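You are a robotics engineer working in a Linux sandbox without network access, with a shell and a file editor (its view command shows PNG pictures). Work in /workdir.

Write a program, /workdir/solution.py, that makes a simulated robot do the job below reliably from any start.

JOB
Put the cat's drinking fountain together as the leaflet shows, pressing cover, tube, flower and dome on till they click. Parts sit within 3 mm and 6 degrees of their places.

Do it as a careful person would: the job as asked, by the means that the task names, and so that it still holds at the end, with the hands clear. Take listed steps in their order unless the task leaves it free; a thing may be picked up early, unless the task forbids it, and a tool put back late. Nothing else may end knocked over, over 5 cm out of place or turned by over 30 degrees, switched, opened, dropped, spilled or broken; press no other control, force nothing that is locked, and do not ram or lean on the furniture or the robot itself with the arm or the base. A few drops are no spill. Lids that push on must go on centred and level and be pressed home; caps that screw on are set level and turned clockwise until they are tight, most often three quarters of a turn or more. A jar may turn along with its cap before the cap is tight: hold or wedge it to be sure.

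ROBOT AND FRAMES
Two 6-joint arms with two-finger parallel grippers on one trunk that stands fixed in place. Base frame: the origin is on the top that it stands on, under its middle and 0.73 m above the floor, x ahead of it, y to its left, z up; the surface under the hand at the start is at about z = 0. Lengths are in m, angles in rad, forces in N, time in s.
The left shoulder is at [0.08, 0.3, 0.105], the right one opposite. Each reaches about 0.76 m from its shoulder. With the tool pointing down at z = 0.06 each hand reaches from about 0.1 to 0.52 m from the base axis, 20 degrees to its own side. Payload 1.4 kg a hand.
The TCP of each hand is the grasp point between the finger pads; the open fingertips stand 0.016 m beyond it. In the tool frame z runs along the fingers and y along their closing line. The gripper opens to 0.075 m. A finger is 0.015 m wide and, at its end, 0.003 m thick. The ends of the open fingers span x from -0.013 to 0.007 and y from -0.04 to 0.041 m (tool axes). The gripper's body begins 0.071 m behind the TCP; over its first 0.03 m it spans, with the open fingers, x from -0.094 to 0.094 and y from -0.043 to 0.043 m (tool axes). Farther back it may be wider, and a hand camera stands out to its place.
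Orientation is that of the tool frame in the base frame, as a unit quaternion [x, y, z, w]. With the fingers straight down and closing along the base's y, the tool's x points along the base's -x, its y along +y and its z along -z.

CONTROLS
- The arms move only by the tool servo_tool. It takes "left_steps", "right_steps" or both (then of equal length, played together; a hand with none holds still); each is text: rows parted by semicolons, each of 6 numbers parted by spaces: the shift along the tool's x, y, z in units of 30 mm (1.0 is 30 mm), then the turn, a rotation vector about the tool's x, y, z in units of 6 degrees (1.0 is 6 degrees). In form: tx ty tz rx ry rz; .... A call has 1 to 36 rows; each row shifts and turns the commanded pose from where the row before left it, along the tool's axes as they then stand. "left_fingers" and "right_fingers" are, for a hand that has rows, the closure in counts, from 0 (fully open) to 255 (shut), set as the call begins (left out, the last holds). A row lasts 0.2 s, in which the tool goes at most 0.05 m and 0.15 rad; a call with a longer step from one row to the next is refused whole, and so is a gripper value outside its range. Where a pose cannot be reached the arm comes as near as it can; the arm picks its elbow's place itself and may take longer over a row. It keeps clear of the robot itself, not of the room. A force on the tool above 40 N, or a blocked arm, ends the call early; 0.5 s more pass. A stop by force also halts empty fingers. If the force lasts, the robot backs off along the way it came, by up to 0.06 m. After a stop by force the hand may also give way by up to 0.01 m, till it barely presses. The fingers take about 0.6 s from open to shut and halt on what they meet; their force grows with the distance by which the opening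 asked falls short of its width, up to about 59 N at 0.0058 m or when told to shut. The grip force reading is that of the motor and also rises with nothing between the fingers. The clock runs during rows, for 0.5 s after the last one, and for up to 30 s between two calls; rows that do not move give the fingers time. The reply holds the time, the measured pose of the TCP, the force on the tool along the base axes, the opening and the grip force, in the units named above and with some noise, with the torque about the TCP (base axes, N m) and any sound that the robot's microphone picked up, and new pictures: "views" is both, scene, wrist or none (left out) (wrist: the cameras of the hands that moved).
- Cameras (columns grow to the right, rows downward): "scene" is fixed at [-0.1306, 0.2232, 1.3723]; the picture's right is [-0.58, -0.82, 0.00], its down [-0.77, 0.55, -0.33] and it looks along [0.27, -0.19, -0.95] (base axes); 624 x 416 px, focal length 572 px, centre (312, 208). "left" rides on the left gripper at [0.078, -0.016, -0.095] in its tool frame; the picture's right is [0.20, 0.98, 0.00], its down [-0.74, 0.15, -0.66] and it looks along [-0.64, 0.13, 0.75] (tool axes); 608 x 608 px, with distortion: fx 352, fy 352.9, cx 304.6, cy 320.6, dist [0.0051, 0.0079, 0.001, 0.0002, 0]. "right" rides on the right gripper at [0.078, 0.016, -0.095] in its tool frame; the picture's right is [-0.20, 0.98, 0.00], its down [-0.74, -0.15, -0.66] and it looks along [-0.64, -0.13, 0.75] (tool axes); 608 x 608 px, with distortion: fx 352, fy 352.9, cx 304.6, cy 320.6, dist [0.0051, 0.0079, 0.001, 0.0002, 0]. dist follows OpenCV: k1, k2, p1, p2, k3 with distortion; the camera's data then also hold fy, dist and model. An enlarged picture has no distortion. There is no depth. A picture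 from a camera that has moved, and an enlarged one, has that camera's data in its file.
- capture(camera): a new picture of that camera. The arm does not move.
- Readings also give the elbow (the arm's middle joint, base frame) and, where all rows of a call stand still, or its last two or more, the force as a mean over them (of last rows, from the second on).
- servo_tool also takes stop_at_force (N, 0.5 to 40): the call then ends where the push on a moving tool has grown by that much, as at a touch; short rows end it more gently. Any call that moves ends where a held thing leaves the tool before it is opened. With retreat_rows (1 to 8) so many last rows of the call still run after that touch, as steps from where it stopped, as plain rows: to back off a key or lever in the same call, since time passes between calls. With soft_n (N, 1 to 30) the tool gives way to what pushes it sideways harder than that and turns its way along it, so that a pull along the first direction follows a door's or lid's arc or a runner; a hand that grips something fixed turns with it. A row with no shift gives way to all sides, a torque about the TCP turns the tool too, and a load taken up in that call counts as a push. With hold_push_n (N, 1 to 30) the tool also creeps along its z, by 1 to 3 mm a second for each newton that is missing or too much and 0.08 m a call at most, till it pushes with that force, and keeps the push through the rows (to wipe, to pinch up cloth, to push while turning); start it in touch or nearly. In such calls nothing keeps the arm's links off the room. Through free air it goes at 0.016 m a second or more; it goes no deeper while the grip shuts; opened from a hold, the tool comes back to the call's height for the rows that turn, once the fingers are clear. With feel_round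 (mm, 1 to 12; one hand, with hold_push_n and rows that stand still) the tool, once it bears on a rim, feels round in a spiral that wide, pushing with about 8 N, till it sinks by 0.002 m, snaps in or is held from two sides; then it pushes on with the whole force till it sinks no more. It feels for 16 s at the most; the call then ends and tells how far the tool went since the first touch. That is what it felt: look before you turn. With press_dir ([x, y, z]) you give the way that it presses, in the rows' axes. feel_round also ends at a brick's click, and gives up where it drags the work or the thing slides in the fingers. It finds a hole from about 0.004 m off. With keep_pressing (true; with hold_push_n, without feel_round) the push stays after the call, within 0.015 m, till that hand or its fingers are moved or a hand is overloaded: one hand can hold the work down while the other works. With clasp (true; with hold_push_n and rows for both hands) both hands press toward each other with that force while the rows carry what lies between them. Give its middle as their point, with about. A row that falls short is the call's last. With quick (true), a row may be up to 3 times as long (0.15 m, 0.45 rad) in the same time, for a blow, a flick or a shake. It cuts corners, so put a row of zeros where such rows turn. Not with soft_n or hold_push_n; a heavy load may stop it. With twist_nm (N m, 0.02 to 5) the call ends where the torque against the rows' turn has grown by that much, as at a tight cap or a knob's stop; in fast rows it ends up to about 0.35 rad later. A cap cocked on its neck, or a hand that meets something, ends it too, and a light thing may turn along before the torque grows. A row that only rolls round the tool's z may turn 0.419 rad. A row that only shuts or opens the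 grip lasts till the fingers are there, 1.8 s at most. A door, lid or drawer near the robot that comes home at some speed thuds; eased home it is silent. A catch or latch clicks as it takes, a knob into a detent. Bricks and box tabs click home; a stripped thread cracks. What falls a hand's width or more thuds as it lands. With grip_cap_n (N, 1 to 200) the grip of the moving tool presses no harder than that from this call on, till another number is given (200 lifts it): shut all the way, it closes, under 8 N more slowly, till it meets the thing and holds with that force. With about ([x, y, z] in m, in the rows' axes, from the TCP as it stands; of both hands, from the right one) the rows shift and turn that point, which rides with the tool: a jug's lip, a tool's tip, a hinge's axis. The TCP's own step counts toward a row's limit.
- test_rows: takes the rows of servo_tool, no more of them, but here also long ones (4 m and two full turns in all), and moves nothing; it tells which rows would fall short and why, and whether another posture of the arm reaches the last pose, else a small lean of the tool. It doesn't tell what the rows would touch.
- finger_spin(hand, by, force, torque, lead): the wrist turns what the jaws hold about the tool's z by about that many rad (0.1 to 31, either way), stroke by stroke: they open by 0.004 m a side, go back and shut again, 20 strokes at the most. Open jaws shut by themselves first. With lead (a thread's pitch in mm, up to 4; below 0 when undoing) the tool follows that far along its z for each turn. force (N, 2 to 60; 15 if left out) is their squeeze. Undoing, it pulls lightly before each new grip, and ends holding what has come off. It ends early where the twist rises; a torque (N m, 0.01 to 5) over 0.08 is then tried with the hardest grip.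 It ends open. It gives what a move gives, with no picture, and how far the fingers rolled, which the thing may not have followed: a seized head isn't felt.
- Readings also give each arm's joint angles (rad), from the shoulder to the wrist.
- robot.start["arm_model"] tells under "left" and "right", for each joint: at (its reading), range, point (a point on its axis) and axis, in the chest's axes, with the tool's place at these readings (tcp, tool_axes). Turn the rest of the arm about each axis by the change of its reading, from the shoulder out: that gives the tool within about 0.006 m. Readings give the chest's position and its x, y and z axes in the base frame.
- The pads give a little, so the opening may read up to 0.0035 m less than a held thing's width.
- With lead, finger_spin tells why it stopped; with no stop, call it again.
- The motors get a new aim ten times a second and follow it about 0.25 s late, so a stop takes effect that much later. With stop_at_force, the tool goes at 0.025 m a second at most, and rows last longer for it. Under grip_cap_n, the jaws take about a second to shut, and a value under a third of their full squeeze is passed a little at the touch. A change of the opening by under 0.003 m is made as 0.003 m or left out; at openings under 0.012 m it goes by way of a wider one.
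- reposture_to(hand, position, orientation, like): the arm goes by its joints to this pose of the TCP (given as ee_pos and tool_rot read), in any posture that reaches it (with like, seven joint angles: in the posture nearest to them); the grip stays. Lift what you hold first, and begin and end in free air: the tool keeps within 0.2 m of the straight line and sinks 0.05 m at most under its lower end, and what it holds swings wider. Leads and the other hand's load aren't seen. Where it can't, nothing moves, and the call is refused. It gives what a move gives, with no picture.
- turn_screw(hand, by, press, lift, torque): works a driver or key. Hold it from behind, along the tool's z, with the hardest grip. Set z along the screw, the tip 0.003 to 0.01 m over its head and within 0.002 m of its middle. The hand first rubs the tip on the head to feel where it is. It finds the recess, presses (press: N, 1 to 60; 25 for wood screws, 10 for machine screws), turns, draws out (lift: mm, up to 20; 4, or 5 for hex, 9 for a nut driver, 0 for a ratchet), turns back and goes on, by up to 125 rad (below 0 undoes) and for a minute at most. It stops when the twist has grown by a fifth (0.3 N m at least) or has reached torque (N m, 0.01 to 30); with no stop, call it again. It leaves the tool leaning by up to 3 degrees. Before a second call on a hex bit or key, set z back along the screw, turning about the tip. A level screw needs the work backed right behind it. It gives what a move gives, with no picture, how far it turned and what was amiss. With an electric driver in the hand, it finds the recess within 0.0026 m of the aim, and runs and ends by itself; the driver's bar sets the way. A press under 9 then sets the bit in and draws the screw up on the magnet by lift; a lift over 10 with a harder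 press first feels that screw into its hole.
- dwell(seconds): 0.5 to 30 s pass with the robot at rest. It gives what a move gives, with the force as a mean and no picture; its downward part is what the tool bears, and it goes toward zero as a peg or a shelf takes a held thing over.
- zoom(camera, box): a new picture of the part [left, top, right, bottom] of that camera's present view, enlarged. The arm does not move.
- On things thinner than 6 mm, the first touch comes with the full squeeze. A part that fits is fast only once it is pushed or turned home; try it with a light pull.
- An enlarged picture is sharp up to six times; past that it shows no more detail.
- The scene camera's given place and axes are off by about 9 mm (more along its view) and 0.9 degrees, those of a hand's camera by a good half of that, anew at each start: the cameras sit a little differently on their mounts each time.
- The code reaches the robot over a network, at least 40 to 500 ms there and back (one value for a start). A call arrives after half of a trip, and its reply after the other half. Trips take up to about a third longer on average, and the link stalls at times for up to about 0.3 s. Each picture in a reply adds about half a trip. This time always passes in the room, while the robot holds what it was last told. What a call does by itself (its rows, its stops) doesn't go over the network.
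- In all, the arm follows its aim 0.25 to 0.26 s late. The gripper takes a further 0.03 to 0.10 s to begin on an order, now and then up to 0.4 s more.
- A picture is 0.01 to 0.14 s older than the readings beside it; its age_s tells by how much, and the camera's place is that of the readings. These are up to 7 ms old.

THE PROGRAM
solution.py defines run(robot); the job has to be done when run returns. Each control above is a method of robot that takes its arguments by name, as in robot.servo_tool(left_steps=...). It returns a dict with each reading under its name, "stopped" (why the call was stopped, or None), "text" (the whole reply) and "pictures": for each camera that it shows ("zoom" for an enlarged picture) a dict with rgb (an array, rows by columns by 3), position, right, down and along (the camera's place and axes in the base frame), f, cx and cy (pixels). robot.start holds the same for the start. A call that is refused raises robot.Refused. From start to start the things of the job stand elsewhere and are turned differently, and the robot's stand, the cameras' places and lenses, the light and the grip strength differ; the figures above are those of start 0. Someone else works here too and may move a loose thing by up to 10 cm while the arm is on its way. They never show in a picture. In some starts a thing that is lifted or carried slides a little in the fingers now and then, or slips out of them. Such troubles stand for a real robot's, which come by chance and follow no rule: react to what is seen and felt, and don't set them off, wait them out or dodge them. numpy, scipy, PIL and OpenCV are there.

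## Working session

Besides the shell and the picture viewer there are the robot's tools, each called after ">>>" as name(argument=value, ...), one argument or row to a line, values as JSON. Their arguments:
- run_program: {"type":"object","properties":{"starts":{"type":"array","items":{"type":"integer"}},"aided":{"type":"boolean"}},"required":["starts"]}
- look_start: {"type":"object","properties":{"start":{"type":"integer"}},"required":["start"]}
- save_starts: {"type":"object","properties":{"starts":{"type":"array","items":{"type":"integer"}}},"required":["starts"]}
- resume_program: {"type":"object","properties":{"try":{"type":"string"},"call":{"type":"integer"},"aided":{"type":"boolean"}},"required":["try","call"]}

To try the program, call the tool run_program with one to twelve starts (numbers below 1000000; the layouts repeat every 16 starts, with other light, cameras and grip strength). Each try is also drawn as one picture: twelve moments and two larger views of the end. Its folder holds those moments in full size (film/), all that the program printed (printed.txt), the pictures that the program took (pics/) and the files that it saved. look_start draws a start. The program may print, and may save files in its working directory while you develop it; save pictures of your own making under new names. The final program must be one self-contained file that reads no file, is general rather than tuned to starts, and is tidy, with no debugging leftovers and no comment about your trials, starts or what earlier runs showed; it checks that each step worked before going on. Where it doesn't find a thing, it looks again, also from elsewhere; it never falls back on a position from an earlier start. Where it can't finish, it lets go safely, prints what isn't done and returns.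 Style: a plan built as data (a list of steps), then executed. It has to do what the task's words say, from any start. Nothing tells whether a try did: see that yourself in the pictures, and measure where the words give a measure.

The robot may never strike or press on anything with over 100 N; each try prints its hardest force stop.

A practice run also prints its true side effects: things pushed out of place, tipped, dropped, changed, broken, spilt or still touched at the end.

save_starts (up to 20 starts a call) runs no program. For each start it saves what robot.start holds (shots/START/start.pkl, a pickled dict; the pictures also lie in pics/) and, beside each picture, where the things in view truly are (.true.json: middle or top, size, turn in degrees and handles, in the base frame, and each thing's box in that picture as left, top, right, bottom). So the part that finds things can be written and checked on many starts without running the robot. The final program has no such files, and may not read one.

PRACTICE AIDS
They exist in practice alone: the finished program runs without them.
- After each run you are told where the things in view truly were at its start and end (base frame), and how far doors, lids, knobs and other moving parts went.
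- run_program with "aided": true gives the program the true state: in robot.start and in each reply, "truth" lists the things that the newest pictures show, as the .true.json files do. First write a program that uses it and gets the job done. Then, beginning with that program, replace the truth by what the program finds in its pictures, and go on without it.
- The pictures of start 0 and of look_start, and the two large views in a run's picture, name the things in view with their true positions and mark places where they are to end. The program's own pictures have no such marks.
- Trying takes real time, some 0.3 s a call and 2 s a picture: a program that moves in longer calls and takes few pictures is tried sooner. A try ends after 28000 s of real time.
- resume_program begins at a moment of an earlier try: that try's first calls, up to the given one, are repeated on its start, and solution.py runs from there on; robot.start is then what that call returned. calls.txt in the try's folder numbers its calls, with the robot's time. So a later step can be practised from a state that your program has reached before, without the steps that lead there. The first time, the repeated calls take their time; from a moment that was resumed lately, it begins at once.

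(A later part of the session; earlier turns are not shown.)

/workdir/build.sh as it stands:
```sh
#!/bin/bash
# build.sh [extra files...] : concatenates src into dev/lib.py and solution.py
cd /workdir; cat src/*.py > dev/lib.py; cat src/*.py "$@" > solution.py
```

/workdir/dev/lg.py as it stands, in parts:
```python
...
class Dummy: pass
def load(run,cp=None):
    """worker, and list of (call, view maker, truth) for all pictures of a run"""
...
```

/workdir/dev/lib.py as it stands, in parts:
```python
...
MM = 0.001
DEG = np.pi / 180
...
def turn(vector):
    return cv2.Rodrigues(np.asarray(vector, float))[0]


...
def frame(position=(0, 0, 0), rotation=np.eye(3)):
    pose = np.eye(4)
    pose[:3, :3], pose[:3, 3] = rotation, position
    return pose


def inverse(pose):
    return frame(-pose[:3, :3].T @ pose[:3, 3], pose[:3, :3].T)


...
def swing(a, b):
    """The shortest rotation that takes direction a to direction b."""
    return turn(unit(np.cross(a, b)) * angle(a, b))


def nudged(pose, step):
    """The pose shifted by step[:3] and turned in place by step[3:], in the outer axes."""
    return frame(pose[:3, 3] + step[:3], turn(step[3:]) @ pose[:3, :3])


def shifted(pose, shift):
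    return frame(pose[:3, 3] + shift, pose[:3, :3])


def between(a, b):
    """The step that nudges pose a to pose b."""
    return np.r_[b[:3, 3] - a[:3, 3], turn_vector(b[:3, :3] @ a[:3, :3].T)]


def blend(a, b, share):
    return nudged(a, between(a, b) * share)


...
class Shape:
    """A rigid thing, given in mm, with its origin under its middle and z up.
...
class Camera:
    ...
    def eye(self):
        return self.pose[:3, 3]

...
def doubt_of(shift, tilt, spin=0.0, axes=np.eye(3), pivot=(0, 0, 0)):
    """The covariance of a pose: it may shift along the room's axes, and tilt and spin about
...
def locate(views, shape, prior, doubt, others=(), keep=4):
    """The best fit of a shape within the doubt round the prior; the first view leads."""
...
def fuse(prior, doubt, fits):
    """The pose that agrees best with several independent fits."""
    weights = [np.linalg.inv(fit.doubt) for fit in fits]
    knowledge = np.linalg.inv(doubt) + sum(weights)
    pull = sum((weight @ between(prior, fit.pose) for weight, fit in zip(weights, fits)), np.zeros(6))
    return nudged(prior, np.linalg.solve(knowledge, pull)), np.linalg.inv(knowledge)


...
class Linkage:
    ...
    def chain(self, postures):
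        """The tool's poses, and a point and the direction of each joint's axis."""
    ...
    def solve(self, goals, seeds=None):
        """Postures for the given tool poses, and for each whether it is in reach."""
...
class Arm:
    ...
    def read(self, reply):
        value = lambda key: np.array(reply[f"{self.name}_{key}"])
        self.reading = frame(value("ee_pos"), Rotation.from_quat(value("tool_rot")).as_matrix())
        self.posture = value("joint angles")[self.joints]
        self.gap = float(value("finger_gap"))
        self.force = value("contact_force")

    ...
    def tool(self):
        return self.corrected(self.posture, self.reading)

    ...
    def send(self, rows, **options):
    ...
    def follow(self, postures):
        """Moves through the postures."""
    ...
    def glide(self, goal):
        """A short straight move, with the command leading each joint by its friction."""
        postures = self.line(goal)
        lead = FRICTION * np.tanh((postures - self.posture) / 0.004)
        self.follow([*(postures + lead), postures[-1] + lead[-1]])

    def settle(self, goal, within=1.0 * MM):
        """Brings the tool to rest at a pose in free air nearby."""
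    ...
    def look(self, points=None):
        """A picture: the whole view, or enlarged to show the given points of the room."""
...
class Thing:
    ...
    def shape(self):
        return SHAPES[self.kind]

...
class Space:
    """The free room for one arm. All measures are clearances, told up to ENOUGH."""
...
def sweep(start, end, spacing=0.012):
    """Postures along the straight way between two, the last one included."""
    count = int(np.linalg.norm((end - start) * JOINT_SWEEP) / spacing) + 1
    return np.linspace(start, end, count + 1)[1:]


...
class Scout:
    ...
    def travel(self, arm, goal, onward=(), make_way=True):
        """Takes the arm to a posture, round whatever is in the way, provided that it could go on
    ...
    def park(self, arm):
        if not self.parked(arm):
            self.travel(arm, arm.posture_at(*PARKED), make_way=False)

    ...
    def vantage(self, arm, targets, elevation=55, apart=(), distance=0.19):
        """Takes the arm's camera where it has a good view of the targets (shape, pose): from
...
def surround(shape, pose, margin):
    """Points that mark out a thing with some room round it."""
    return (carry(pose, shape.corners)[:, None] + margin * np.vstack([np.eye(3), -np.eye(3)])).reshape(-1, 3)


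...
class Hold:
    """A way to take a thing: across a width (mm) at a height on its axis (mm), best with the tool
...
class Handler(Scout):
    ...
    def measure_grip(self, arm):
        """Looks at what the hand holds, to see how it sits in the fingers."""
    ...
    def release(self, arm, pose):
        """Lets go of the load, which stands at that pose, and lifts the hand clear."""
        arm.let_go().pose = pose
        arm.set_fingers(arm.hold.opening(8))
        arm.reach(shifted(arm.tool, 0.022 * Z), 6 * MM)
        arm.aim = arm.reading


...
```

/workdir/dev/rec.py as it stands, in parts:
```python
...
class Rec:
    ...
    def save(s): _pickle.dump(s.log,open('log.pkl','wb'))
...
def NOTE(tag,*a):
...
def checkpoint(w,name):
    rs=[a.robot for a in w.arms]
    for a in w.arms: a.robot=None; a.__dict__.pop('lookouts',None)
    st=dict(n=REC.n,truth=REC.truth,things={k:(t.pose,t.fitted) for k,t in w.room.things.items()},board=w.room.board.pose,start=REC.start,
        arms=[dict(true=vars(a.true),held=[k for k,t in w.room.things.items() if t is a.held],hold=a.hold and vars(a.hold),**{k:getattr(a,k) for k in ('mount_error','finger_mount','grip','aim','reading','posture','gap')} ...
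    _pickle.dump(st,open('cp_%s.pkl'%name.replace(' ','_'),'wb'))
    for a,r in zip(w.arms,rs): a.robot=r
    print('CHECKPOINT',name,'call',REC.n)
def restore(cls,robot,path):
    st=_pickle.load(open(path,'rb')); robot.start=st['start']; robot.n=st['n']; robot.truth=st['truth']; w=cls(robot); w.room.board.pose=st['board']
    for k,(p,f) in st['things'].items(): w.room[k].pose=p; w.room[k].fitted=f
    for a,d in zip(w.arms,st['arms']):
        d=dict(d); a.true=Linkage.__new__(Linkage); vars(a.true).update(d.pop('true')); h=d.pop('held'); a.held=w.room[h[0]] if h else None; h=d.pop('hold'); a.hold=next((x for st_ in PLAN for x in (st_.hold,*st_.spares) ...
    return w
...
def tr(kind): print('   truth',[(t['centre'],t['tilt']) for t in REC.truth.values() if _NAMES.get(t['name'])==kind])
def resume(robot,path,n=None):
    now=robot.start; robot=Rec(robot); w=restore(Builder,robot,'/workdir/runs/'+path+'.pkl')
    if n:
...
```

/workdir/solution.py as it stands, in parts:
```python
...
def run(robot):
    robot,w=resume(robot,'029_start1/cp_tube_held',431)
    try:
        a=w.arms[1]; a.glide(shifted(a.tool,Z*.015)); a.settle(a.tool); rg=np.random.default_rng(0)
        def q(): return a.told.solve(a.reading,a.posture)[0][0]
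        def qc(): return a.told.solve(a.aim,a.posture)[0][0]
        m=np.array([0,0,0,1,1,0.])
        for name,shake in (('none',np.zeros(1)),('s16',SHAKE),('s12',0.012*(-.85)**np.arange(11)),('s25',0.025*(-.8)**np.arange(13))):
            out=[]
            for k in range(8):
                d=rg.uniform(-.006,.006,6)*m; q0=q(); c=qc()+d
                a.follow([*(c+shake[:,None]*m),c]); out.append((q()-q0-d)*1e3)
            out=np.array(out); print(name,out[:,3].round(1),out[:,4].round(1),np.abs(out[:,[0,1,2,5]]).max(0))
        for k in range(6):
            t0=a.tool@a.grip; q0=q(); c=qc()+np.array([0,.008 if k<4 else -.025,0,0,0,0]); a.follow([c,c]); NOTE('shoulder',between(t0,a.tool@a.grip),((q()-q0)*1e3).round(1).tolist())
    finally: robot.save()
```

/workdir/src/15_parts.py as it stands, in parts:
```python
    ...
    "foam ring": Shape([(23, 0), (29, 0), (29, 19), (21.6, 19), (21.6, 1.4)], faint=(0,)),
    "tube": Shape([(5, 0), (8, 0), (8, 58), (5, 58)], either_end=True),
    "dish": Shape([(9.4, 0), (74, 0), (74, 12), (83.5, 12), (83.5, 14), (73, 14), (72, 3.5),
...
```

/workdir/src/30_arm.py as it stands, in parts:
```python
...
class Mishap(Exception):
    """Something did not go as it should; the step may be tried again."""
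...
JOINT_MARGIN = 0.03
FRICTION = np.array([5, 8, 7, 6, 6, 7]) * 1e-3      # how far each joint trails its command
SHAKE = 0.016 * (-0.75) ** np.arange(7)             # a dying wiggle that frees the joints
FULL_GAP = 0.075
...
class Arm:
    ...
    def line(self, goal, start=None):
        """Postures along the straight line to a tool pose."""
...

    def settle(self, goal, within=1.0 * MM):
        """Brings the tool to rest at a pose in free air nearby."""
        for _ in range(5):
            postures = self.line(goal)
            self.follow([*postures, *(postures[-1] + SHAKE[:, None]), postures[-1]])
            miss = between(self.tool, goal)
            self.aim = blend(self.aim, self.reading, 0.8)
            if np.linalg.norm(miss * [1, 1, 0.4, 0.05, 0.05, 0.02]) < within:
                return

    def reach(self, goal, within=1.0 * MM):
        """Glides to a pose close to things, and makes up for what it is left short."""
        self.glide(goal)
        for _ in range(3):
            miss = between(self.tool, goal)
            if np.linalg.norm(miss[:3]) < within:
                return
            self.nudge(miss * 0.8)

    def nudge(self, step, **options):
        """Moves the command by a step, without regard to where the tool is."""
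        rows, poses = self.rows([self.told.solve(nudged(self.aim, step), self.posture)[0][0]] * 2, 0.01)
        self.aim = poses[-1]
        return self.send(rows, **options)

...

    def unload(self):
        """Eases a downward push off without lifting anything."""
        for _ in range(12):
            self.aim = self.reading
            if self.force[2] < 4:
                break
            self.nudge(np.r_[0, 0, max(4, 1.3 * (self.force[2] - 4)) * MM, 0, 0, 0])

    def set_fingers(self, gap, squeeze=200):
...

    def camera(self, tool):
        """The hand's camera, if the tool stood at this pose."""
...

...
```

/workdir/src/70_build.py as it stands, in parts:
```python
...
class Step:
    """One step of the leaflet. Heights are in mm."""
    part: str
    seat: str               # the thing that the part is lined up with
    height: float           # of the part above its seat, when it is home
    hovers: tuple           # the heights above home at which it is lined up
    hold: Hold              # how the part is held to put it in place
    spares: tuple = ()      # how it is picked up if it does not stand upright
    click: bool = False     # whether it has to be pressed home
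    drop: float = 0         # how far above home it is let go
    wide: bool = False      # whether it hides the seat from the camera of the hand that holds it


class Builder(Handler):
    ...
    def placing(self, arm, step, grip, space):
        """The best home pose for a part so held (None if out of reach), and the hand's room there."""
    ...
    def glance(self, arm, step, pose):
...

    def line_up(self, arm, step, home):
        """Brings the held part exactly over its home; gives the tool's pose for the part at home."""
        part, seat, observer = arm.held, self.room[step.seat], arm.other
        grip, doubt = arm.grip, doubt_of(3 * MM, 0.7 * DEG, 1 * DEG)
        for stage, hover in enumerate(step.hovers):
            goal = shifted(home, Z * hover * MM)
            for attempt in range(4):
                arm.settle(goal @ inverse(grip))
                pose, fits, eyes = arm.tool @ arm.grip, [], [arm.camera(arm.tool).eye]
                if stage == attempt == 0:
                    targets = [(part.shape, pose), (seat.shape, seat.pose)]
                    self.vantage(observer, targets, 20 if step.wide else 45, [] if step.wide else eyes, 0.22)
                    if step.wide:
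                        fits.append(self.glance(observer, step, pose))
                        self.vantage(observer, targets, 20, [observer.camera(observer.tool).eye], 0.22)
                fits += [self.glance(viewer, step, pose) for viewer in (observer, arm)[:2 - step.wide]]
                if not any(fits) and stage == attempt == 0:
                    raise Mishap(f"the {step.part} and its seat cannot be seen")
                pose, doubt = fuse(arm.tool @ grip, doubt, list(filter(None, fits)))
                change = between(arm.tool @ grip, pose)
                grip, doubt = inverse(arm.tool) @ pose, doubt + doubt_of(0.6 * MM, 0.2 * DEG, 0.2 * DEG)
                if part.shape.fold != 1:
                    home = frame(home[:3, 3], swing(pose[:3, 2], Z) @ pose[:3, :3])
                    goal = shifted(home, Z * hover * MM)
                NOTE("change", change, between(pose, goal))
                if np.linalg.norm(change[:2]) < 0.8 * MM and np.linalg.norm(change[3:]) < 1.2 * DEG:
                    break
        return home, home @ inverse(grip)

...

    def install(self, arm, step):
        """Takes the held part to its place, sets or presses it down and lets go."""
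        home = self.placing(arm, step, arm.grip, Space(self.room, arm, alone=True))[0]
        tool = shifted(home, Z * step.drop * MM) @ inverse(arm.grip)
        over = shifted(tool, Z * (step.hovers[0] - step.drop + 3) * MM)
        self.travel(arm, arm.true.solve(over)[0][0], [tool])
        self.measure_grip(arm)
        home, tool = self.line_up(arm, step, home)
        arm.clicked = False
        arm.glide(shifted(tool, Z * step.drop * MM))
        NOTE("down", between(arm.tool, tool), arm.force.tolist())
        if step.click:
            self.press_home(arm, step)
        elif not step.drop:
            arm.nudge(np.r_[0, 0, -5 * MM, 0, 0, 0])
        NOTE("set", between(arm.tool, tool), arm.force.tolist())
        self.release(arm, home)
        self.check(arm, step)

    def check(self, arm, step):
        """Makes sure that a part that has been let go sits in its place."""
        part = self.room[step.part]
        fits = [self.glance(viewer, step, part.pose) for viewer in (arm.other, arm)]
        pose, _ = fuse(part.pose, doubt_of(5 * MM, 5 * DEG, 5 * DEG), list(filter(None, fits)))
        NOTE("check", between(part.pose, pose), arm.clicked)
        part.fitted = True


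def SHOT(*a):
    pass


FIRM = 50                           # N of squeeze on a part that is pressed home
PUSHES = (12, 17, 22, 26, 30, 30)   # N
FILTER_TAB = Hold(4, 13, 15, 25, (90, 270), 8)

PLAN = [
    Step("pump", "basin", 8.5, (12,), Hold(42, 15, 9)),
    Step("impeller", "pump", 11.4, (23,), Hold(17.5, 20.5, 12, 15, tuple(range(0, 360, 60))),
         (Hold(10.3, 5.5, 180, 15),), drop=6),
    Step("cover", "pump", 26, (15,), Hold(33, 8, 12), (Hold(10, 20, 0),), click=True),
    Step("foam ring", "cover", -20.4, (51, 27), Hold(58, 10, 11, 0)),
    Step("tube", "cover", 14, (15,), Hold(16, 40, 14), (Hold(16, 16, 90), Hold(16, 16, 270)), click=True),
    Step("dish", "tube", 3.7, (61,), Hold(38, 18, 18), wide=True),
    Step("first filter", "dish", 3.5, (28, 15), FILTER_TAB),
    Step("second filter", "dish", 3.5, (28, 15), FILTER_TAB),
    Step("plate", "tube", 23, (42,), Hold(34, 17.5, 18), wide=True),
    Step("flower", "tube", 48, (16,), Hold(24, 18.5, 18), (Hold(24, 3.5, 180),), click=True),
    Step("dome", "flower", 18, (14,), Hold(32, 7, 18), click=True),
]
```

>>> resume_program(
  try="029_start1",
  call=431,
  aided=true,
)

```text
start 1: the program ran to its end; ended at 852 s after 40 calls; force stops 0; side effects: wf tube is still touched; picture: runs/031_start1/film.png
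truly, at the start (base frame, m): cordless pump middle [0.263, 0.215, 0.024], turned 132.0 degrees; impeller middle [0.241, -0.109, 0.021], turned 37.0 degrees; foam ring middle [0.106, -0.119, 0.01], turned 18.0 degrees; filter dish middle [0.449, 0.222, 0.022], turned -22.0 degrees; carbon filter middle [0.243, 0.307, 0.019], turned 90.0 degrees; carbon filter middle [0.243, -0.337, 0.019], turned -90.0 degrees; drinking plate middle [0.4, -0.225, 0.021], turned -90.0 degrees; impeller cover middle [0.154, -0.246, 0.018], turned 13.0 degrees; riser tube middle [0.129, 0.225, 0.008], turned -100.0 degrees; flower spout middle [0.094, 0.08, 0.013], turned 105.0 degrees; flower dome middle [0.275, -0.22, 0.018], turned 74.0 degrees; fountain leaflet middle [0.632, -0.186, 0.133], turned -91.0 degrees; fountain basin middle [0.375, -0.015, 0.047], turned -90.0 degrees; drying board middle [0.33, -0.015, 0.012], turned -90.0 degrees; linen napkin middle [0.568, -0.602, 0.131], its own corners [[0.735, -0.441, 0.132], [0.431, -0.437, 0.134], [0.413, -0.744, 0.131], [0.718, -0.749, 0.131]], 100% lying open; badge stand leaflet middle [0.175, -0.309, -0.207], turned -180.0 degrees
truly, at the end (base frame, m): cordless pump middle [0.375, -0.015, 0.032], turned 82.0 degrees; foam ring middle [0.375, -0.015, 0.033], turned 140.0 degrees; filter dish middle [0.449, 0.222, 0.022], turned -22.0 degrees; carbon filter middle [0.243, 0.307, 0.019], turned 90.0 degrees; carbon filter middle [0.243, -0.337, 0.019], turned -90.0 degrees; drinking plate middle [0.4, -0.225, 0.021], turned -90.0 degrees; impeller cover middle [0.375, -0.015, 0.055], turned -95.0 degrees; riser tube middle [0.376, -0.021, 0.122], turned -2.0 degrees; flower spout middle [0.094, 0.08, 0.013], turned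 105.0 degrees; flower dome middle [0.275, -0.22, 0.018], turned 74.0 degrees; fountain basin middle [0.375, -0.015, 0.047], turned -90.0 degrees; drying board middle [0.33, -0.015, 0.012], turned -90.0 degrees; fountain leaflet middle [0.632, -0.186, 0.133], turned -91.0 degrees
none [ 2.9 -4.2  0.8  6.1 -8.4  1.1 -0.1 -2.7] [-3.1 -4.1 -3.2  4.6 -1.5  2.6 -1.3  3.8] [2.4 2.2 3.2 3.9]
s16 [ 1.1 -0.3  3.3 -6.1  1.8  1.1  0.4 -9.2] [ 1.2  1.4 -3.8  2.3  0.8  2.4 -3.7  3.8] [ 2.   2.4 12.8  2.4]
s12 [  3.9   6.6 -10.4   4.1   2.7   1.4  -4.1  -1.2] [ 0.1 -2.8  1.8 -1.9  1.8  2.1 -0.4 -0.2] [ 3.4  3.5 11.7  2.2]
s25 [-0.7  0.8 -2.7  5.2 -3.7 -6.4  0.8 -0.9] [-2.7  1.   0.2  0.8  0.8 -1.4 -1.8  1.5] [2.7 2.3 6.7 2.2]
#466 t847 shoulder [-0.4 -0.3  0.6 -0.   0.1  0.2] [-0.2, 0.7, -3.6, 4.7, -1.1, -2.7]
#467 t848 shoulder [ 0.1 -0.5 -0.9 -0.2  0.1 -0.1] [-0.2, 1.8, 0.6, 0.4, 1.3, 0.4]
#468 t849 shoulder [ 0.7  0.6  0.2  0.2 -0.2  0. ] [-0.4, -2.0, 2.7, -5.1, -0.7, -0.2]
#469 t850 shoulder [-0.9  0.6 -4.5 -0.4  0.4  0.1] [3.0, 10.1, 2.1, -1.5, 1.1, 1.0]
#470 t851 shoulder [ 1.3 -0.8  0.7  0.2 -0.  -0.2] [-4.4, -1.3, -0.6, -0.6, -1.8, 0.4]
#471 t852 shoulder [-0.1 -0.1  8.   0.7 -0.8  0.1] [0.1, -20.3, -0.3, 1.3, 0.0, -1.5]
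```

```bash
cd /workdir && python - <<'E'
import pickle,numpy as np
log=pickle.load(open('runs/031_start1/log.pkl','rb'))
for i,(n,kw,r) in enumerate(log):
    if n=='servo_tool' and (7<=i<=15 or i>=31): print(i+431,r['right_ee_pos'],r['right_tool_rot'],r['right_joint angles'],r['left_ee_pos'],kw['right_steps'][:50])
E
```

```text
438 [0.3716, -0.0092, 0.1503] [-0.399, 0.904, 0.062, 0.141] [0.749, 0.513, 0.0, 1.066, 1.253, 1.546, -0.08] [0.31, 0.0545, 0.1535] 0.0470 -0.0084 -0.0088 0.0167 0.0566 0.0010; 0.000
439 [0.3717, -0.0101, 0.1502] [-0.399, 0.904, 0.06, 0.14] [0.749, 0.513, 0.0, 1.068, 1.257, 1.548, -0.079] [0.3099, 0.0544, 0.1536] 0.0214 0.0001 -0.0040 0.0008 0.0255 0.0004; 0.0000
440 [0.3721, -0.0105, 0.1498] [-0.399, 0.904, 0.06, 0.14] [0.747, 0.515, 0.0, 1.068, 1.257, 1.548, -0.079] [0.3099, 0.0544, 0.1536] -0.0132 -0.0059 0.0024 0.0095 -0.0156 -0.0003; 0.0
441 [0.3716, -0.0099, 0.1502] [-0.399, 0.904, 0.06, 0.14] [0.749, 0.513, 0.0, 1.066, 1.257, 1.55, -0.079] [0.3099, 0.0544, 0.1535] 0.0359 0.0213 -0.0066 -0.0348 0.0420 0.0008; 0.000
442 [0.3721, -0.0113, 0.1493] [-0.398, 0.905, 0.057, 0.14] [0.749, 0.513, 0.0, 1.07, 1.255, 1.555, -0.079] [0.3098, 0.0544, 0.1534] 0.1119 -0.1046 -0.0231 0.1853 0.1384 0.0012; -0.23
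443 [0.3719, -0.011, 0.1502] [-0.398, 0.905, 0.058, 0.14] [0.749, 0.513, 0.0, 1.068, 1.257, 1.553, -0.079] [0.3098, 0.0544, 0.1533] 0.1616 -0.0574 -0.0321 0.1063 0.1960 0.0016; -0.23
444 [0.3716, -0.0104, 0.1518] [-0.399, 0.904, 0.061, 0.14] [0.749, 0.513, 0.0, 1.059, 1.262, 1.548, -0.079] [0.3098, 0.0544, 0.1531] 0.1413 -0.0635 -0.0281 0.1161 0.1720 0.0019; -0.23
445 [0.3723, -0.0108, 0.1489] [-0.398, 0.904, 0.059, 0.14] [0.747, 0.513, 0.0, 1.072, 1.251, 1.55, -0.08] [0.3097, 0.0545, 0.153] 0.0978 -0.0893 -0.0199 0.1583 0.1208 0.0013; -0.23
446 [0.3721, -0.011, 0.1489] [-0.398, 0.905, 0.058, 0.14] [0.749, 0.513, 0.0, 1.072, 1.253, 1.553, -0.079] [0.3097, 0.0545, 0.1529] 0.1283 -0.0861 -0.0259 0.1543 0.1573 0.0015; -0.23
462 [0.3716, -0.0129, 0.1497] [-0.398, 0.905, 0.055, 0.141] [0.749, 0.506, 0.0, 1.08, 1.251, 1.559, -0.079] [0.3097, 0.0545, 0.1512] 0.2565 -0.1052 -0.0532 0.1929 0.3122 0.0002; -0.38
463 [0.3706, -0.0134, 0.1489] [-0.398, 0.905, 0.053, 0.14] [0.749, 0.504, 0.0, 1.084, 1.253, 1.562, -0.077] [0.3097, 0.0545, 0.1512] 0.2563 -0.1458 -0.0544 0.2629 0.3137 -0.0002; -0.3
464 [0.3712, -0.0146, 0.1487] [-0.397, 0.906, 0.052, 0.139] [0.747, 0.504, 0.0, 1.086, 1.255, 1.564, -0.079] [0.3097, 0.0544, 0.1511] 0.2277 -0.1343 -0.0479 0.2414 0.2788 -0.0012; -0.3
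465 [0.3702, -0.0142, 0.1485] [-0.397, 0.906, 0.053, 0.138] [0.749, 0.504, 0.0, 1.087, 1.253, 1.562, -0.077] [0.3097, 0.0544, 0.1511] 0.2162 -0.1007 -0.0444 0.1829 0.2634 -0.0010; -0.3
466 [0.3699, -0.0145, 0.1491] [-0.398, 0.905, 0.053, 0.137] [0.749, 0.504, 0.0, 1.086, 1.258, 1.562, -0.077] [0.3095, 0.0543, 0.151] 0.0200 0.0005 0.1062 -0.0062 0.0761 0.0008; 0.0000
467 [0.37, -0.0148, 0.1482] [-0.398, 0.906, 0.052, 0.136] [0.749, 0.504, 0.0, 1.087, 1.257, 1.56, -0.077] [0.3095, 0.0543, 0.151] 0.0200 0.0005 0.1062 -0.0062 0.0761 0.0008; 0.0000
468 [0.3705, -0.0144, 0.1484] [-0.398, 0.906, 0.053, 0.138] [0.749, 0.504, 0.0, 1.087, 1.253, 1.56, -0.077] [0.3095, 0.0543, 0.151] 0.0200 0.0005 0.1062 -0.0062 0.0761 0.0008; 0.0000
469 [0.37, -0.0133, 0.1438] [-0.399, 0.906, 0.051, 0.133] [0.75, 0.515, 0.0, 1.087, 1.255, 1.562, -0.077] [0.3096, 0.0544, 0.151] 0.0200 0.0005 0.1062 -0.0062 0.0761 0.0008; 0.0000
470 [0.3712, -0.0143, 0.1445] [-0.397, 0.907, 0.052, 0.134] [0.747, 0.513, 0.0, 1.091, 1.251, 1.56, -0.079] [0.3095, 0.0543, 0.151] -0.0570 -0.0012 -0.3329 0.0194 -0.2379 -0.0025; 0.
471 [0.3704, -0.0151, 0.1527] [-0.397, 0.905, 0.055, 0.143] [0.747, 0.492, 0.0, 1.089, 1.253, 1.56, -0.077] [0.3095, 0.0543, 0.151] -0.0570 -0.0012 -0.3329 0.0194 -0.2379 -0.0025; 0.
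```

```bash
cd /workdir && cat > dev/x4.py <<'E'
def run(robot):
    robot,w=resume(robot,'029_start1/cp_tube_held',431)
    try:
        a=w.arms[1]; a.glide(shifted(a.tool,Z*.01)); a.settle(a.tool); cov=w.room['cover']; tube=w.room['tube']
        def qc(): return a.told.solve(a.aim,a.posture)[0][0]
        def see(v):
            v=v.look(np.vstack([surround(cov.shape,cov.pose,.005),surround(tube.shape,a.tool@a.grip,.005)])); v.blockers=[b for b in v.blockers if b[0] is not tube.shape]
            f=locate([v],tube.shape,a.tool@a.grip,doubt_of(2*MM,1*DEG),[(cov.shape,cov.pose)]); return f.pose
        t0=a.tool@a.grip; s0=see(a.other)
        def rep(tag): print(tag,between(t0,a.tool@a.grip)[:3]/MM,'seen',between(s0,see(a.other))[:3]/MM,(a.posture*1000).round().astype(int))
        for k in range(4): a.send(np.zeros((2,6))); rep('zero')
        for j,d,n in ((3,.004,6),(3,-.004,6),(1,.006,7)):
            for k in range(n): c=qc(); c[j]+=d; a.follow([c,c]); rep('j%d %d'%(j,d*1000))
    finally: robot.save()
E
./build.sh dev/rec.py dev/x4.py
```

```text
(no output)
```

>>> resume_program(
  try="029_start1",
  call=431,
  aided=true,
)

```text
start 1: the program ran to its end; ended at 798 s after 49 calls; force stops 0; side effects: wf tube is still touched; picture: runs/032_start1/film.png
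truly, at the start (base frame, m): cordless pump middle [0.263, 0.215, 0.024], turned 132.0 degrees; impeller middle [0.241, -0.109, 0.021], turned 37.0 degrees; foam ring middle [0.106, -0.119, 0.01], turned 18.0 degrees; filter dish middle [0.449, 0.222, 0.022], turned -22.0 degrees; carbon filter middle [0.243, 0.307, 0.019], turned 90.0 degrees; carbon filter middle [0.243, -0.337, 0.019], turned -90.0 degrees; drinking plate middle [0.4, -0.225, 0.021], turned -90.0 degrees; impeller cover middle [0.154, -0.246, 0.018], turned 13.0 degrees; riser tube middle [0.129, 0.225, 0.008], turned -100.0 degrees; flower spout middle [0.094, 0.08, 0.013], turned 105.0 degrees; flower dome middle [0.275, -0.22, 0.018], turned 74.0 degrees; fountain leaflet middle [0.632, -0.186, 0.133], turned -91.0 degrees; fountain basin middle [0.375, -0.015, 0.047], turned -90.0 degrees; drying board middle [0.33, -0.015, 0.012], turned -90.0 degrees; linen napkin middle [0.568, -0.602, 0.131], its own corners [[0.735, -0.441, 0.132], [0.431, -0.437, 0.134], [0.413, -0.744, 0.131], [0.718, -0.749, 0.131]], 100% lying open; badge stand leaflet middle [0.175, -0.309, -0.207], turned -180.0 degrees
truly, at the end (base frame, m): cordless pump middle [0.375, -0.015, 0.032], turned 82.0 degrees; foam ring middle [0.375, -0.015, 0.033], turned 140.0 degrees; filter dish middle [0.449, 0.222, 0.022], turned -22.0 degrees; carbon filter middle [0.243, 0.307, 0.019], turned 90.0 degrees; carbon filter middle [0.243, -0.337, 0.019], turned -90.0 degrees; drinking plate middle [0.4, -0.225, 0.021], turned -90.0 degrees; impeller cover middle [0.375, -0.015, 0.055], turned -95.0 degrees; riser tube middle [0.376, -0.015, 0.104], turned -2.0 degrees; flower spout middle [0.094, 0.08, 0.013], turned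 105.0 degrees; flower dome middle [0.275, -0.22, 0.018], turned 74.0 degrees; fountain basin middle [0.375, -0.015, 0.047], turned -90.0 degrees; drying board middle [0.33, -0.015, 0.012], turned -90.0 degrees; fountain leaflet middle [0.632, -0.186, 0.133], turned -91.0 degrees
zero [ 0.1 -0.  -0. ] seen [ 0.1 -0.   0.1] [ 749  511 1103 1229 1539  -79]
zero [0.1 0.  0.1] seen [0.1 0.1 0.2] [ 749  511 1103 1229 1539  -79]
zero [0.2 0.1 0.2] seen [0.2 0.1 0.2] [ 749  511 1103 1229 1539  -79]
zero [0.3 0.2 0.3] seen [0.3 0.2 0.2] [ 749  511 1103 1229 1539  -79]
j3 4 [0.3 0.1 0.4] seen [0.3 0.1 0.3] [ 749  511 1101 1229 1539  -79]
j3 4 [0.1 0.3 0.4] seen [ 0.5 -0.1  0.7] [ 750  511 1101 1229 1539  -79]
j3 4 [0.1 0.2 0.5] seen [ 0.4 -0.   0.8] [ 750  511 1101 1229 1539  -79]
j3 4 [-1.7 -1.5  0.3] seen [-1.6 -1.9  0.6] [ 750  511 1101 1237 1539  -79]
j3 4 [-2.  -1.4  0.2] seen [-1.8 -2.   0.4] [ 750  511 1103 1239 1539  -79]
j3 4 [-4.  -3.6 -0.4] seen [-3.7 -3.8  0.2] [ 750  511 1103 1248 1539  -79]
j3 -4 [-4.1 -3.4 -0.4] seen [-3.7 -3.8  0.4] [ 750  511 1103 1248 1539  -79]
j3 -4 [-3.6 -3.7 -0.3] seen [-3.6 -3.6  0.4] [ 749  511 1103 1246 1538  -79]
j3 -4 [-3.8 -3.5 -0.3] seen [-3.6 -3.6  0.5] [ 749  511 1103 1246 1538  -79]
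j3 -4 [-2.2 -1.8  0.4] seen [-1.9 -2.1  0.7] [ 750  511 1101 1239 1539  -79]
j3 -4 [-2.1 -1.9  0.3] seen [-1.9 -2.   0.8] [ 750  511 1101 1239 1539  -79]
j3 -4 [-2.2 -1.8  0.2] seen [-1.9 -1.9  0.8] [ 750  511 1101 1239 1539  -79]
j1 6 [-1.7 -1.4  0.1] seen [-1.4 -1.6  0.8] [ 750  511 1101 1237 1539  -79]
j1 6 [0.3 0.3 0.2] seen [0.4 0.1 0.9] [ 750  511 1101 1229 1539  -79]
j1 6 [ 0.3  0.3 -0.3] seen [0.4 0.1 0.3] [ 750  513 1101 1229 1539  -79]
j1 6 [ 0.6  0.7 -3.8] seen [ 0.7  0.3 -3.3] [ 750  524 1100 1229 1539  -79]
j1 6 [-0.2  0.1 -6.8] seen [ 0.1 -0.1 -5.6] [ 750  532 1096 1234 1538  -79]
j1 6 [ 0.2 -0.1 -6.7] seen [ 0.1 -0.1 -5.8] [ 749  532 1096 1234 1538  -79]
j1 6 [ 0.6  0.2 -8.4] seen [ 0.4 -0.  -7.5] [ 749  538 1096 1232 1538  -79]
```

```bash
cd /workdir/dev
cat > t30.py <<'E'
from lg import *
def rowsof(s): return np.array([[float(x) for x in r.split()] for r in s.split(';')])
log=pickle.load(open(f'/workdir/runs/032_start1/log.pkl','rb')); w=restore(Builder,Dummy(),'/workdir/runs/029_start1/cp_tube_held.pkl')
a=w.arms[1]; aim=None
for name,kw,r in log[3:]:
    if name!='servo_tool': continue
    a.read(r)
    if aim is None: aim=a.reading; continue
    for row in rowsof(kw[a.name+'_steps']): aim=aim@frame(row[:3]*.03,turn(row[3:]*6*DEG))
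    qc=a.told.solve(aim,a.posture)[0][0]; q=a.told.solve(a.reading,a.posture)[0][0]
    tool,pts,ax=a.told.chain(q); J=np.c_[np.cross(ax,tool[:3,3]-pts),ax]
    F=r.get(a.name+'_mean force',r[a.name+'_contact_force'])
    print(((qc-q)*1e3).round()[1:4],'tau',(-J@np.r_[F,r[a.name+'_ft_torque']])[1:4].round(2).tolist(),F,r[a.name+'_ft_torque'])
E
python t30.py
```

```text
[-0.  1. -0.] tau [0.2, -0.56, -0.74] [-2.55, -2.12, 0.04] [0.05, -0.04, -0.01]
[ 2. -3.  2.] tau [0.26, -0.51, -0.73] [-2.44, -2.08, 0.27] [0.03, -0.02, -0.04]
[ 1. -1.  2.] tau [0.18, -0.53, -0.68] [-2.47, -1.86, -0.01] [0.05, -0.05, -0.01]
[ 1. -0.  5.] tau [-0.2, -0.03, 0.12] [0.9, -0.3, -0.5] [0.03, 0.0, -0.01]
[ 1. -1.  9.] tau [0.21, 0.12, -0.01] [0.3, -0.5, 0.5] [-0.01, -0.01, 0.0]
[ 2. -0. 13.] tau [0.25, 1.11, 1.08] [2.6, 3.5, 1.0] [0.01, 0.0, -0.02]
[-2.  5.  4.] tau [0.39, 0.07, -0.15] [-1.0, -0.4, 0.7] [0.05, -0.05, -0.03]
[-1.  3.  9.] tau [0.44, 1.18, 1.04] [3.0, 2.7, 1.4] [0.02, -0.01, -0.01]
[ 1. -3.  8.] tau [-0.17, -0.23, -0.13] [-0.3, -0.5, -0.5] [0.02, 0.0, -0.04]
[ 1. -2.  4.] tau [0.46, -0.26, -0.57] [-1.8, -2.1, 0.7] [0.09, -0.03, 0.01]
[ 0. -1. -1.] tau [-0.21, -0.09, 0.04] [0.4, -0.1, -0.5] [-0.02, -0.02, -0.03]
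[ 0. -0. -5.] tau [0.2, -0.6, -0.79] [-2.7, -2.1, 0.1] [0.03, -0.02, 0.0]
[ 2. -0. -2.] tau [0.12, 0.45, 0.39] [1.0, 1.5, 0.6] [-0.05, 0.03, 0.0]
[ 2. -1. -5.] tau [-0.4, -0.37, -0.15] [-0.5, -0.1, -1.0] [-0.01, 0.01, -0.01]
[ 2. -1. -9.] tau [-0.07, -1.03, -1.13] [-3.3, -3.0, -0.5] [-0.03, 0.02, -0.01]
[ 6.  1. -8.] tau [-0.02, -0.42, -0.49] [-0.4, -2.2, -0.1] [-0.02, 0.05, 0.01]
[13. -0.  2.] tau [0.18, -0.57, -0.78] [-2.2, -2.3, 0.2] [0.0, 0.02, 0.02]
[17.  1.  0.] tau [-0.0, -0.58, -0.68] [-2.1, -1.5, -0.1] [-0.04, 0.04, -0.04]
[11.  5. -1.] tau [0.22, 0.28, 0.11] [0.9, 0.1, 0.8] [-0.06, 0.06, 0.0]
[ 9.  6. -4.] tau [0.22, -1.78, -2.09] [-6.3, -6.5, -0.4] [0.07, -0.09, 0.03]
[14.  8. -5.] tau [0.34, -0.18, -0.46] [-1.4, -1.2, 0.8] [-0.02, 0.03, -0.02]
[16.  7. -3.] tau [0.06, -0.39, -0.5] [-1.7, -1.0, 0.1] [-0.04, 0.01, -0.02]
```

```bash
cd /workdir && python - <<'E'
p='/workdir/src/30_arm.py'; s=open(p).read()
s=s.replace('''FRICTION = np.array([5, 8, 7, 6, 6, 7]) * 1e-3      # how far each joint trails its command
''','''FRICTION = np.array([5, 10, 7, 6, 6, 7]) * 1e-3     # how far each joint trails its command
STIFFNESS = np.array([80, 80, 80, 10, 10, 10])      # N m per rad
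SHOULDER = np.eye(6)[1]
''')
a=s.index('    def settle('); b=s.index('    def reach(')
s=s[:a]+'''    def settle(self, goal, within=1.0 * MM, spot=np.eye(4)):
        """Brings the tool to rest at a pose in free air nearby; what counts is a spot of it."""
        for _ in range(6):
            postures = self.line(goal)
            self.follow([*postures, *(postures[-1] + SHAKE[:, None]), postures[-1]])
            miss = between(self.tool @ spot, goal @ spot)
            self.aim = blend(self.aim, self.reading, 0.8)
            if np.linalg.norm(miss * [1, 1, 0.25, 0.03, 0.03, 0.02]) < within:
                return

'''+s[b:]
a=s.index('    def nudge('); b=s.index('    def unload(')
s=s[:a]+'''    def nudge(self, step):
        """Moves the command by a step, without regard to where the tool is."""
        self.urge(self.told.solve(nudged(self.aim, step), self.posture)[0][0])

    @property
    def command(self):
        return self.told.solve(self.aim, self.posture)[0][0]

    def urge(self, posture):
        """Gently moves the command to a posture, whether or not the arm is free to follow."""
        rows, poses = self.rows([*sweep(self.command, posture, 0.005)[-30:], posture], 0.01)
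        self.aim = poses[-1]
        reply = self.send(rows)
        if reply["stopped"] or "out of reach" in reply["text"]:
            self.aim = self.reading
            raise Mishap(f"the {self.name} arm's push ended early ({reply['stopped']})")

    def levers(self, point):
        """How far a point that rides with the tool sinks for each joint's turn."""
        _, points, axes = self.true.chain(self.posture)
        return np.cross(axes, point - points) @ -Z

    def bear(self, tool, point, force):
        """Holds the tool at a pose while it presses straight down, through a point."""
        self.urge(self.true.solve(tool, self.posture)[0][0] + force * self.levers(point) / STIFFNESS)

'''+s[b:]
open(p,'w').write(s)

p='/workdir/src/70_build.py'; s=open(p).read()
a=s.index('    def line_up('); b=s.index('    def check(')
s=s[:a]+'''    def install(self, arm, step):
        """Takes the held part to its place, sets or presses it down and lets go."""
        home = self.placing(arm, step, arm.grip, Space(self.room, arm, alone=True))[0]
        fitting = Fitting(self, arm, step, home)
        fitting.arrive()
        fitting.enter()
        fitting.seat()
        self.release(arm, fitting.home)
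        self.check(arm, step)

'''+s[b:]
s=s.replace('''        fits = [self.glance(viewer, step, part.pose) for viewer in (arm.other, arm)]
''','''        fits = [self.glance(arm, step, part.pose)]
''')
s=s.replace('''def SHOT(*a):''','''class Fitting:
    """Brings a held part exactly over its home, and down into it. Heights count from home, in mm."""

    def __init__(self, builder, arm, step, home):
        self.builder, self.arm, self.step, self.home = builder, arm, step, home
        self.part, self.seat_thing = arm.held, builder.room[step.seat]
        self.grip = arm.grip        # takes up the arm's own error as well, as the seat shows it
        self.doubt = doubt_of(3 * MM, 0.7 * DEG, 1 * DEG)

    @property
    def pose(self):
        return self.arm.tool @ self.grip

    @property
    def height(self):
        return (self.pose - self.home)[2, 3] / MM

    def tool_at(self, height):
        return shifted(self.home, Z * height * MM) @ inverse(self.grip)

    def arrive(self):
        """Takes the part above its place, and the other hand's camera to where it sees both."""
        arm, step = self.arm, self.step
        over = arm.true.solve(self.tool_at(step.hovers[0] + 3))[0][0]
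        self.builder.travel(arm, over, [self.tool_at(step.drop)])
        self.builder.measure_grip(arm)
        self.grip = arm.grip
        arm.settle(self.tool_at(step.hovers[0]), 2 * MM)
        targets = [(self.part.shape, self.pose), (self.seat_thing.shape, self.seat_thing.pose)]
        eyes, seen = [] if step.wide else [arm.camera(arm.tool).eye], []
        for _ in range(1 + step.wide):
            self.builder.vantage(arm.other, targets, 20 if step.wide else 45, eyes, 0.22)
            eyes.append(arm.other.camera(arm.other.tool).eye)
            seen.append(self.measure())
        if not any(seen):
            raise Mishap(f"the {step.part} and its seat cannot be seen")

    def measure(self):
        """Looks how the part stands to its seat; tells whether that could be seen."""
        arm, step = self.arm, self.step
        viewers = [arm.other] if step.wide else [arm.other, arm]
        fits = [fit for viewer in viewers if (fit := self.builder.glance(viewer, step, arm.tool @ arm.grip))]
        pose, doubt = fuse(self.pose, self.doubt, fits)
        NOTE("measure", between(self.pose, pose), "to home", between(self.home, pose))
        self.grip, self.doubt = inverse(arm.tool) @ pose, doubt + doubt_of(0.5 * MM, 0.2 * DEG, 0.2 * DEG)
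        if self.part.shape.fold != 1:
            self.home = frame(self.home[:3, 3], swing(pose[:3, 2], Z) @ pose[:3, :3])
        return bool(fits)

    def hover(self, height, mouth):
        """Holds the part at a height from which the shoulder alone would swing it to the mouth."""
        arm = self.arm

        def goal():
            posture = arm.true.solve(self.tool_at(mouth), arm.posture)[0][0]
            lever = arm.levers(self.home[:3, 3]) @ SHOULDER
            return arm.true.pose(posture - SHOULDER * (height - mouth) * MM / lever)

        for _ in range(4):
            arm.settle(goal(), 0.7 * MM, self.grip)
            self.measure()
            miss = between(self.pose, goal() @ self.grip)
            NOTE("miss", miss)
            if np.linalg.norm(miss[:2]) < 0.75 * MM and np.linalg.norm(miss[3:]) < 1.2 * DEG:
                return

    def enter(self):
        """Lowers the part into the mouth of its seat. Only the shoulder moves for that, as the
        other joints would slip sideways; if the part lands on the rim it is lined up anew."""
        arm, step = self.arm, self.step
        arm.clicked = False
        for height in step.hovers[:-1]:
            self.hover(height, height)
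        for _ in range(6):
            self.hover(step.hovers[-1], step.mouth)
            lever = arm.levers(self.home[:3, 3]) @ SHOULDER
            swing_down = (self.height - step.mouth + 3) * MM / lever + 0.022 * np.sign(lever)
            arm.urge(arm.command + SHOULDER * swing_down)
            NOTE("entered", between(self.home, self.pose), arm.force.tolist())
            self.measure()
            if arm.clicked or self.height < max(step.mouth - 2.2, 2):
                return
        raise Mishap(f"the {step.part} does not go onto its seat")

    def seat(self):
        """Takes the part the rest of the way down, and presses ever harder if it has to click."""
        arm, step, point = self.arm, self.step, self.home[:3, 3]
        if self.height > step.drop + 3:
            arm.glide(self.tool_at(step.drop))
        if step.click:
            self.builder.park(arm.other)
            arm.set_fingers(0, FIRM)
            for force in PUSHES:
                if not arm.clicked:
                    arm.bear(self.tool_at(0), point, force)
                    NOTE("push", force, arm.clicked, between(self.home, self.pose), arm.force.tolist())
        if not step.drop:
            arm.bear(self.tool_at(0), point, 4)
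        NOTE("set", between(self.home, self.pose), arm.force.tolist())


def SHOT(*a):''')
s=s.replace("PUSHES = (12, 17, 22, 26, 30, 30)   # N","PUSHES = (8, 13, 18, 23, 28, 33)    # N")
s=s.replace('''    hovers: tuple           # the heights above home at which it is lined up
''','''    hovers: tuple           # the heights above home at which it is lined up
    mouth: float            # the height above home at which it first meets a close fit
''')
a=s.index('PLAN = [')
s=s[:a]+'''PLAN = [
    Step("pump", "basin", 8.5, (12,), 6, Hold(42, 15, 9)),
    Step("impeller", "pump", 11.4, (23,), 14.6, Hold(17.5, 20.5, 12, 15, tuple(range(0, 360, 60))),
         (Hold(10.3, 5.5, 180, 15),), drop=6),
    Step("cover", "pump", 26, (14,), 3, Hold(33, 8, 12), (Hold(10, 20, 0),), click=True),
    Step("foam ring", "cover", -20.4, (51, 27), 20.4, Hold(58, 10, 11, 0)),
    Step("tube", "cover", 14, (15,), 10, Hold(16, 40, 14), (Hold(16, 16, 90), Hold(16, 16, 270)), click=True),
    Step("dish", "tube", 3.7, (61,), 54.3, Hold(38, 18, 18), wide=True),
    Step("first filter", "dish", 3.5, (28, 16), 10.5, FILTER_TAB),
    Step("second filter", "dish", 3.5, (28, 16), 10.5, FILTER_TAB),
    Step("plate", "tube", 23, (42,), 28, Hold(34, 17.5, 18), wide=True),
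    Step("flower", "tube", 48, (16,), 10, Hold(24, 18.5, 18), (Hold(24, 3.5, 180),), click=True),
    Step("dome", "flower", 18, (14,), 8, Hold(32, 7, 18), click=True),
]
'''
open(p,'w').write(s)
p='/workdir/src/15_parts.py'; s=open(p).read()
s=s.replace('Shape([(5, 0), (8, 0), (8, 58), (5, 58)]','Shape([(5.5, 0), (8, 0), (8, 58), (5.5, 58)]')
open(p,'w').write(s)
E
cat > dev/x4.py <<'E'
def run(robot):
    robot,w=resume(robot,'029_start1/cp_tube_held')
    try:
        step=PLAN[4]; a=w.arms[1]; a.hold=step.hold; w.install(a,step); tr('tube'); tr('pump'); checkpoint(w,'tube')
    finally: robot.save()
E
./build.sh dev/rec.py dev/x4.py
```

```text
(no output)
```

>>> resume_program(
  try="029_start1",
  call=419,
  aided=true,
)

```text
start 1: the program ran to its end; ended at 806 s after 39 calls; force stops 0; side effects: none; picture: runs/033_start1/film.png
truly, at the start (base frame, m): cordless pump middle [0.263, 0.215, 0.024], turned 132.0 degrees; impeller middle [0.241, -0.109, 0.021], turned 37.0 degrees; foam ring middle [0.106, -0.119, 0.01], turned 18.0 degrees; filter dish middle [0.449, 0.222, 0.022], turned -22.0 degrees; carbon filter middle [0.243, 0.307, 0.019], turned 90.0 degrees; carbon filter middle [0.243, -0.337, 0.019], turned -90.0 degrees; drinking plate middle [0.4, -0.225, 0.021], turned -90.0 degrees; impeller cover middle [0.154, -0.246, 0.018], turned 13.0 degrees; riser tube middle [0.129, 0.225, 0.008], turned -100.0 degrees; flower spout middle [0.094, 0.08, 0.013], turned 105.0 degrees; flower dome middle [0.275, -0.22, 0.018], turned 74.0 degrees; fountain leaflet middle [0.632, -0.186, 0.133], turned -91.0 degrees; fountain basin middle [0.375, -0.015, 0.047], turned -90.0 degrees; drying board middle [0.33, -0.015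, 0.012], turned -90.0 degrees; linen napkin middle [0.568, -0.602, 0.131], its own corners [[0.735, -0.441, 0.132], [0.431, -0.437, 0.134], [0.413, -0.744, 0.131], [0.718, -0.749, 0.131]], 100% lying open; badge stand leaflet middle [0.175, -0.309, -0.207], turned -180.0 degrees
truly, at the end (base frame, m): cordless pump middle [0.375, -0.015, 0.032], turned 82.0 degrees; foam ring middle [0.375, -0.015, 0.033], turned 140.0 degrees; filter dish middle [0.449, 0.222, 0.022], turned -22.0 degrees; carbon filter middle [0.243, 0.307, 0.019], turned 90.0 degrees; carbon filter middle [0.243, -0.337, 0.019], turned -90.0 degrees; drinking plate middle [0.4, -0.225, 0.021], turned -90.0 degrees; impeller cover middle [0.375, -0.015, 0.055], turned -95.0 degrees; riser tube middle [0.375, -0.015, 0.086], turned -1.0 degrees; flower spout middle [0.094, 0.08, 0.013], turned 105.0 degrees; flower dome middle [0.275, -0.22, 0.018], turned 74.0 degrees; fountain basin middle [0.375, -0.015, 0.047], turned -90.0 degrees; drying board middle [0.33, -0.015, 0.012], turned -90.0 degrees; fountain leaflet middle [0.632, -0.186, 0.133], turned -91.0 degrees
t764 compare right pic 3 0.69 145.232 0.77 290.132 [ 1.2 -1.2 -0.7] [ 1.2 -1.1 -0.7  0.1  0.1  0. ]
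#428 t764 measure [ 1.4 -1.  -0.9 -0.   0.2  0. ] to home [ 1.6 -0.2 15.4  0.3  0.   0.1]
#431 t769 compare left pic 4 0.89 102.256 0.82 271.2083 [ 0.5 -0.3 -0.6] [1.4 0.5 0.4 0.3 0.4 0. ]
#432 t769 compare right pic 5 0.7 143.2091 0.8 285.3806 [ 1.3 -1.1 -1.1] [ 1.5 -1.1 -0.6  0.3 -0.1  0. ]
#432 t769 measure [ 0.3  0.1  0.1  0.2 -0.1  0. ] to home [ 0.9  0.8 15.6  0.6 -0.6  0.2]
#432 t769 miss [-0.6 -0.5 -0.6 -0.1  0.1  0. ]
#436 t777 compare left pic 6 0.88 102.0203 0.8 253.0645 [ 0.2 -0.5 -0.6] [ 1.1  0.5  0.1 -0.5  0.1 -0. ]
#437 t777 compare right pic 7 0.7 141.3189 0.77 267.2128 [ 0.8 -0.7 -0.8] [ 1.8 -0.2  0.1  0.4 -0.2  0. ]
#437 t777 measure [-0.1  0.8  0.6  0.  -0.1 -0. ] to home [-0.1  1.  14.1  0.4 -0.5 -0. ]
#437 t777 miss [ 0.4 -0.7  0.9  0.1  0.   0. ]
#439 t780 compare left pic 8 0.92 104.3014 0.79 283.1855 [ 0.2 -0.5 -0.7] [ 1.3  0.6  0.2 -0.2  0.2 -0. ]
#440 t780 compare right pic 9 0.69 164.0775 0.8 270.4399 [ 1.4 -1.1 -1. ] [ 1.4 -0.7 -0.6  0.3 -0.1  0. ]
#440 t780 measure [-0.1 -0.4 -0.5  0.   0.   0. ] to home [ 0.3 -0.5 15.7  0.5 -0.6  0.1]
#440 t780 miss [-0.   0.9 -0.7 -0.   0.1  0. ]
#443 t785 compare left pic 10 0.89 104.5753 0.78 274.0736 [ 0.1 -0.6 -0.6] [ 1.2  0.5  0.3 -0.1  0.2  0. ]
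#444 t785 compare right pic 11 0.67 157.6655 0.8 267.5119 [ 1.3 -1.  -0.9] [ 1.4 -1.  -0.7  0.1 -0.2 -0. ]
#444 t785 measure [ 0.  -0.2 -0.1 -0.  -0.  -0. ] to home [-0.3 -0.  14.9  0.6 -0.5  0.1]
#444 t785 miss [ 0.6  0.4  0.1 -0.1 -0.1  0. ]
#445 t787 entered [-0.1 -0.6  3.7 -0.5  0.6 -0.1] [-1.6, -2.3, -0.6]
#446 t787 compare left pic 12 0.91 95.726 0.79 235.7931 [ 0.2 -0.5 -0.6] [ 1.   0.9  0.7 -0.   0.2 -0. ]
#447 t787 compare right pic 13 0.67 145.1424 0.77 239.5589 [ 0.8 -0.8 -0.5] [ 1.2 -0.5 -0.3  0.3 -0.2 -0. ]
#447 t787 measure [-0.2  0.4  0.3  0.  -0.  -0. ] to home [-0.3 -0.2  4.  -0.4  0.5 -0.1]
#452 t798 push 8 False [ 0.3  0.   0.4  0.1  0.  -0.1] [-0.1, 0.3, 7.3]
#453 t799 push 13 False [-0.1 -0.1 -0.9 -0.1  0.1 -0.1] [-3.2, -2.7, 10.5]
#454 t801 push 18 True [-1.  -0.1 -2.9 -0.2  0.3  0. ] [-1.6, -1.6, 15.7]
#455 t803 set [-0.6  0.6 -0.2  0.1  0.   0. ] [-1.9, -1.3, 1.9]
#458 t806 compare right pic 14 0.66 189.4885 0.75 246.3588 [ 1.1 -0.5 -0.9] [-0.1 -0.1  0.3  0.2 -0.3  0. ]
#458 t806 check [-0.1 -0.1  0.3  0.2 -0.3  0. ] True
   truth [([0.375, -0.015, 0.086], 0)]
   truth [([0.375, -0.015, 0.032], 0)]
CHECKPOINT tube call 458
```

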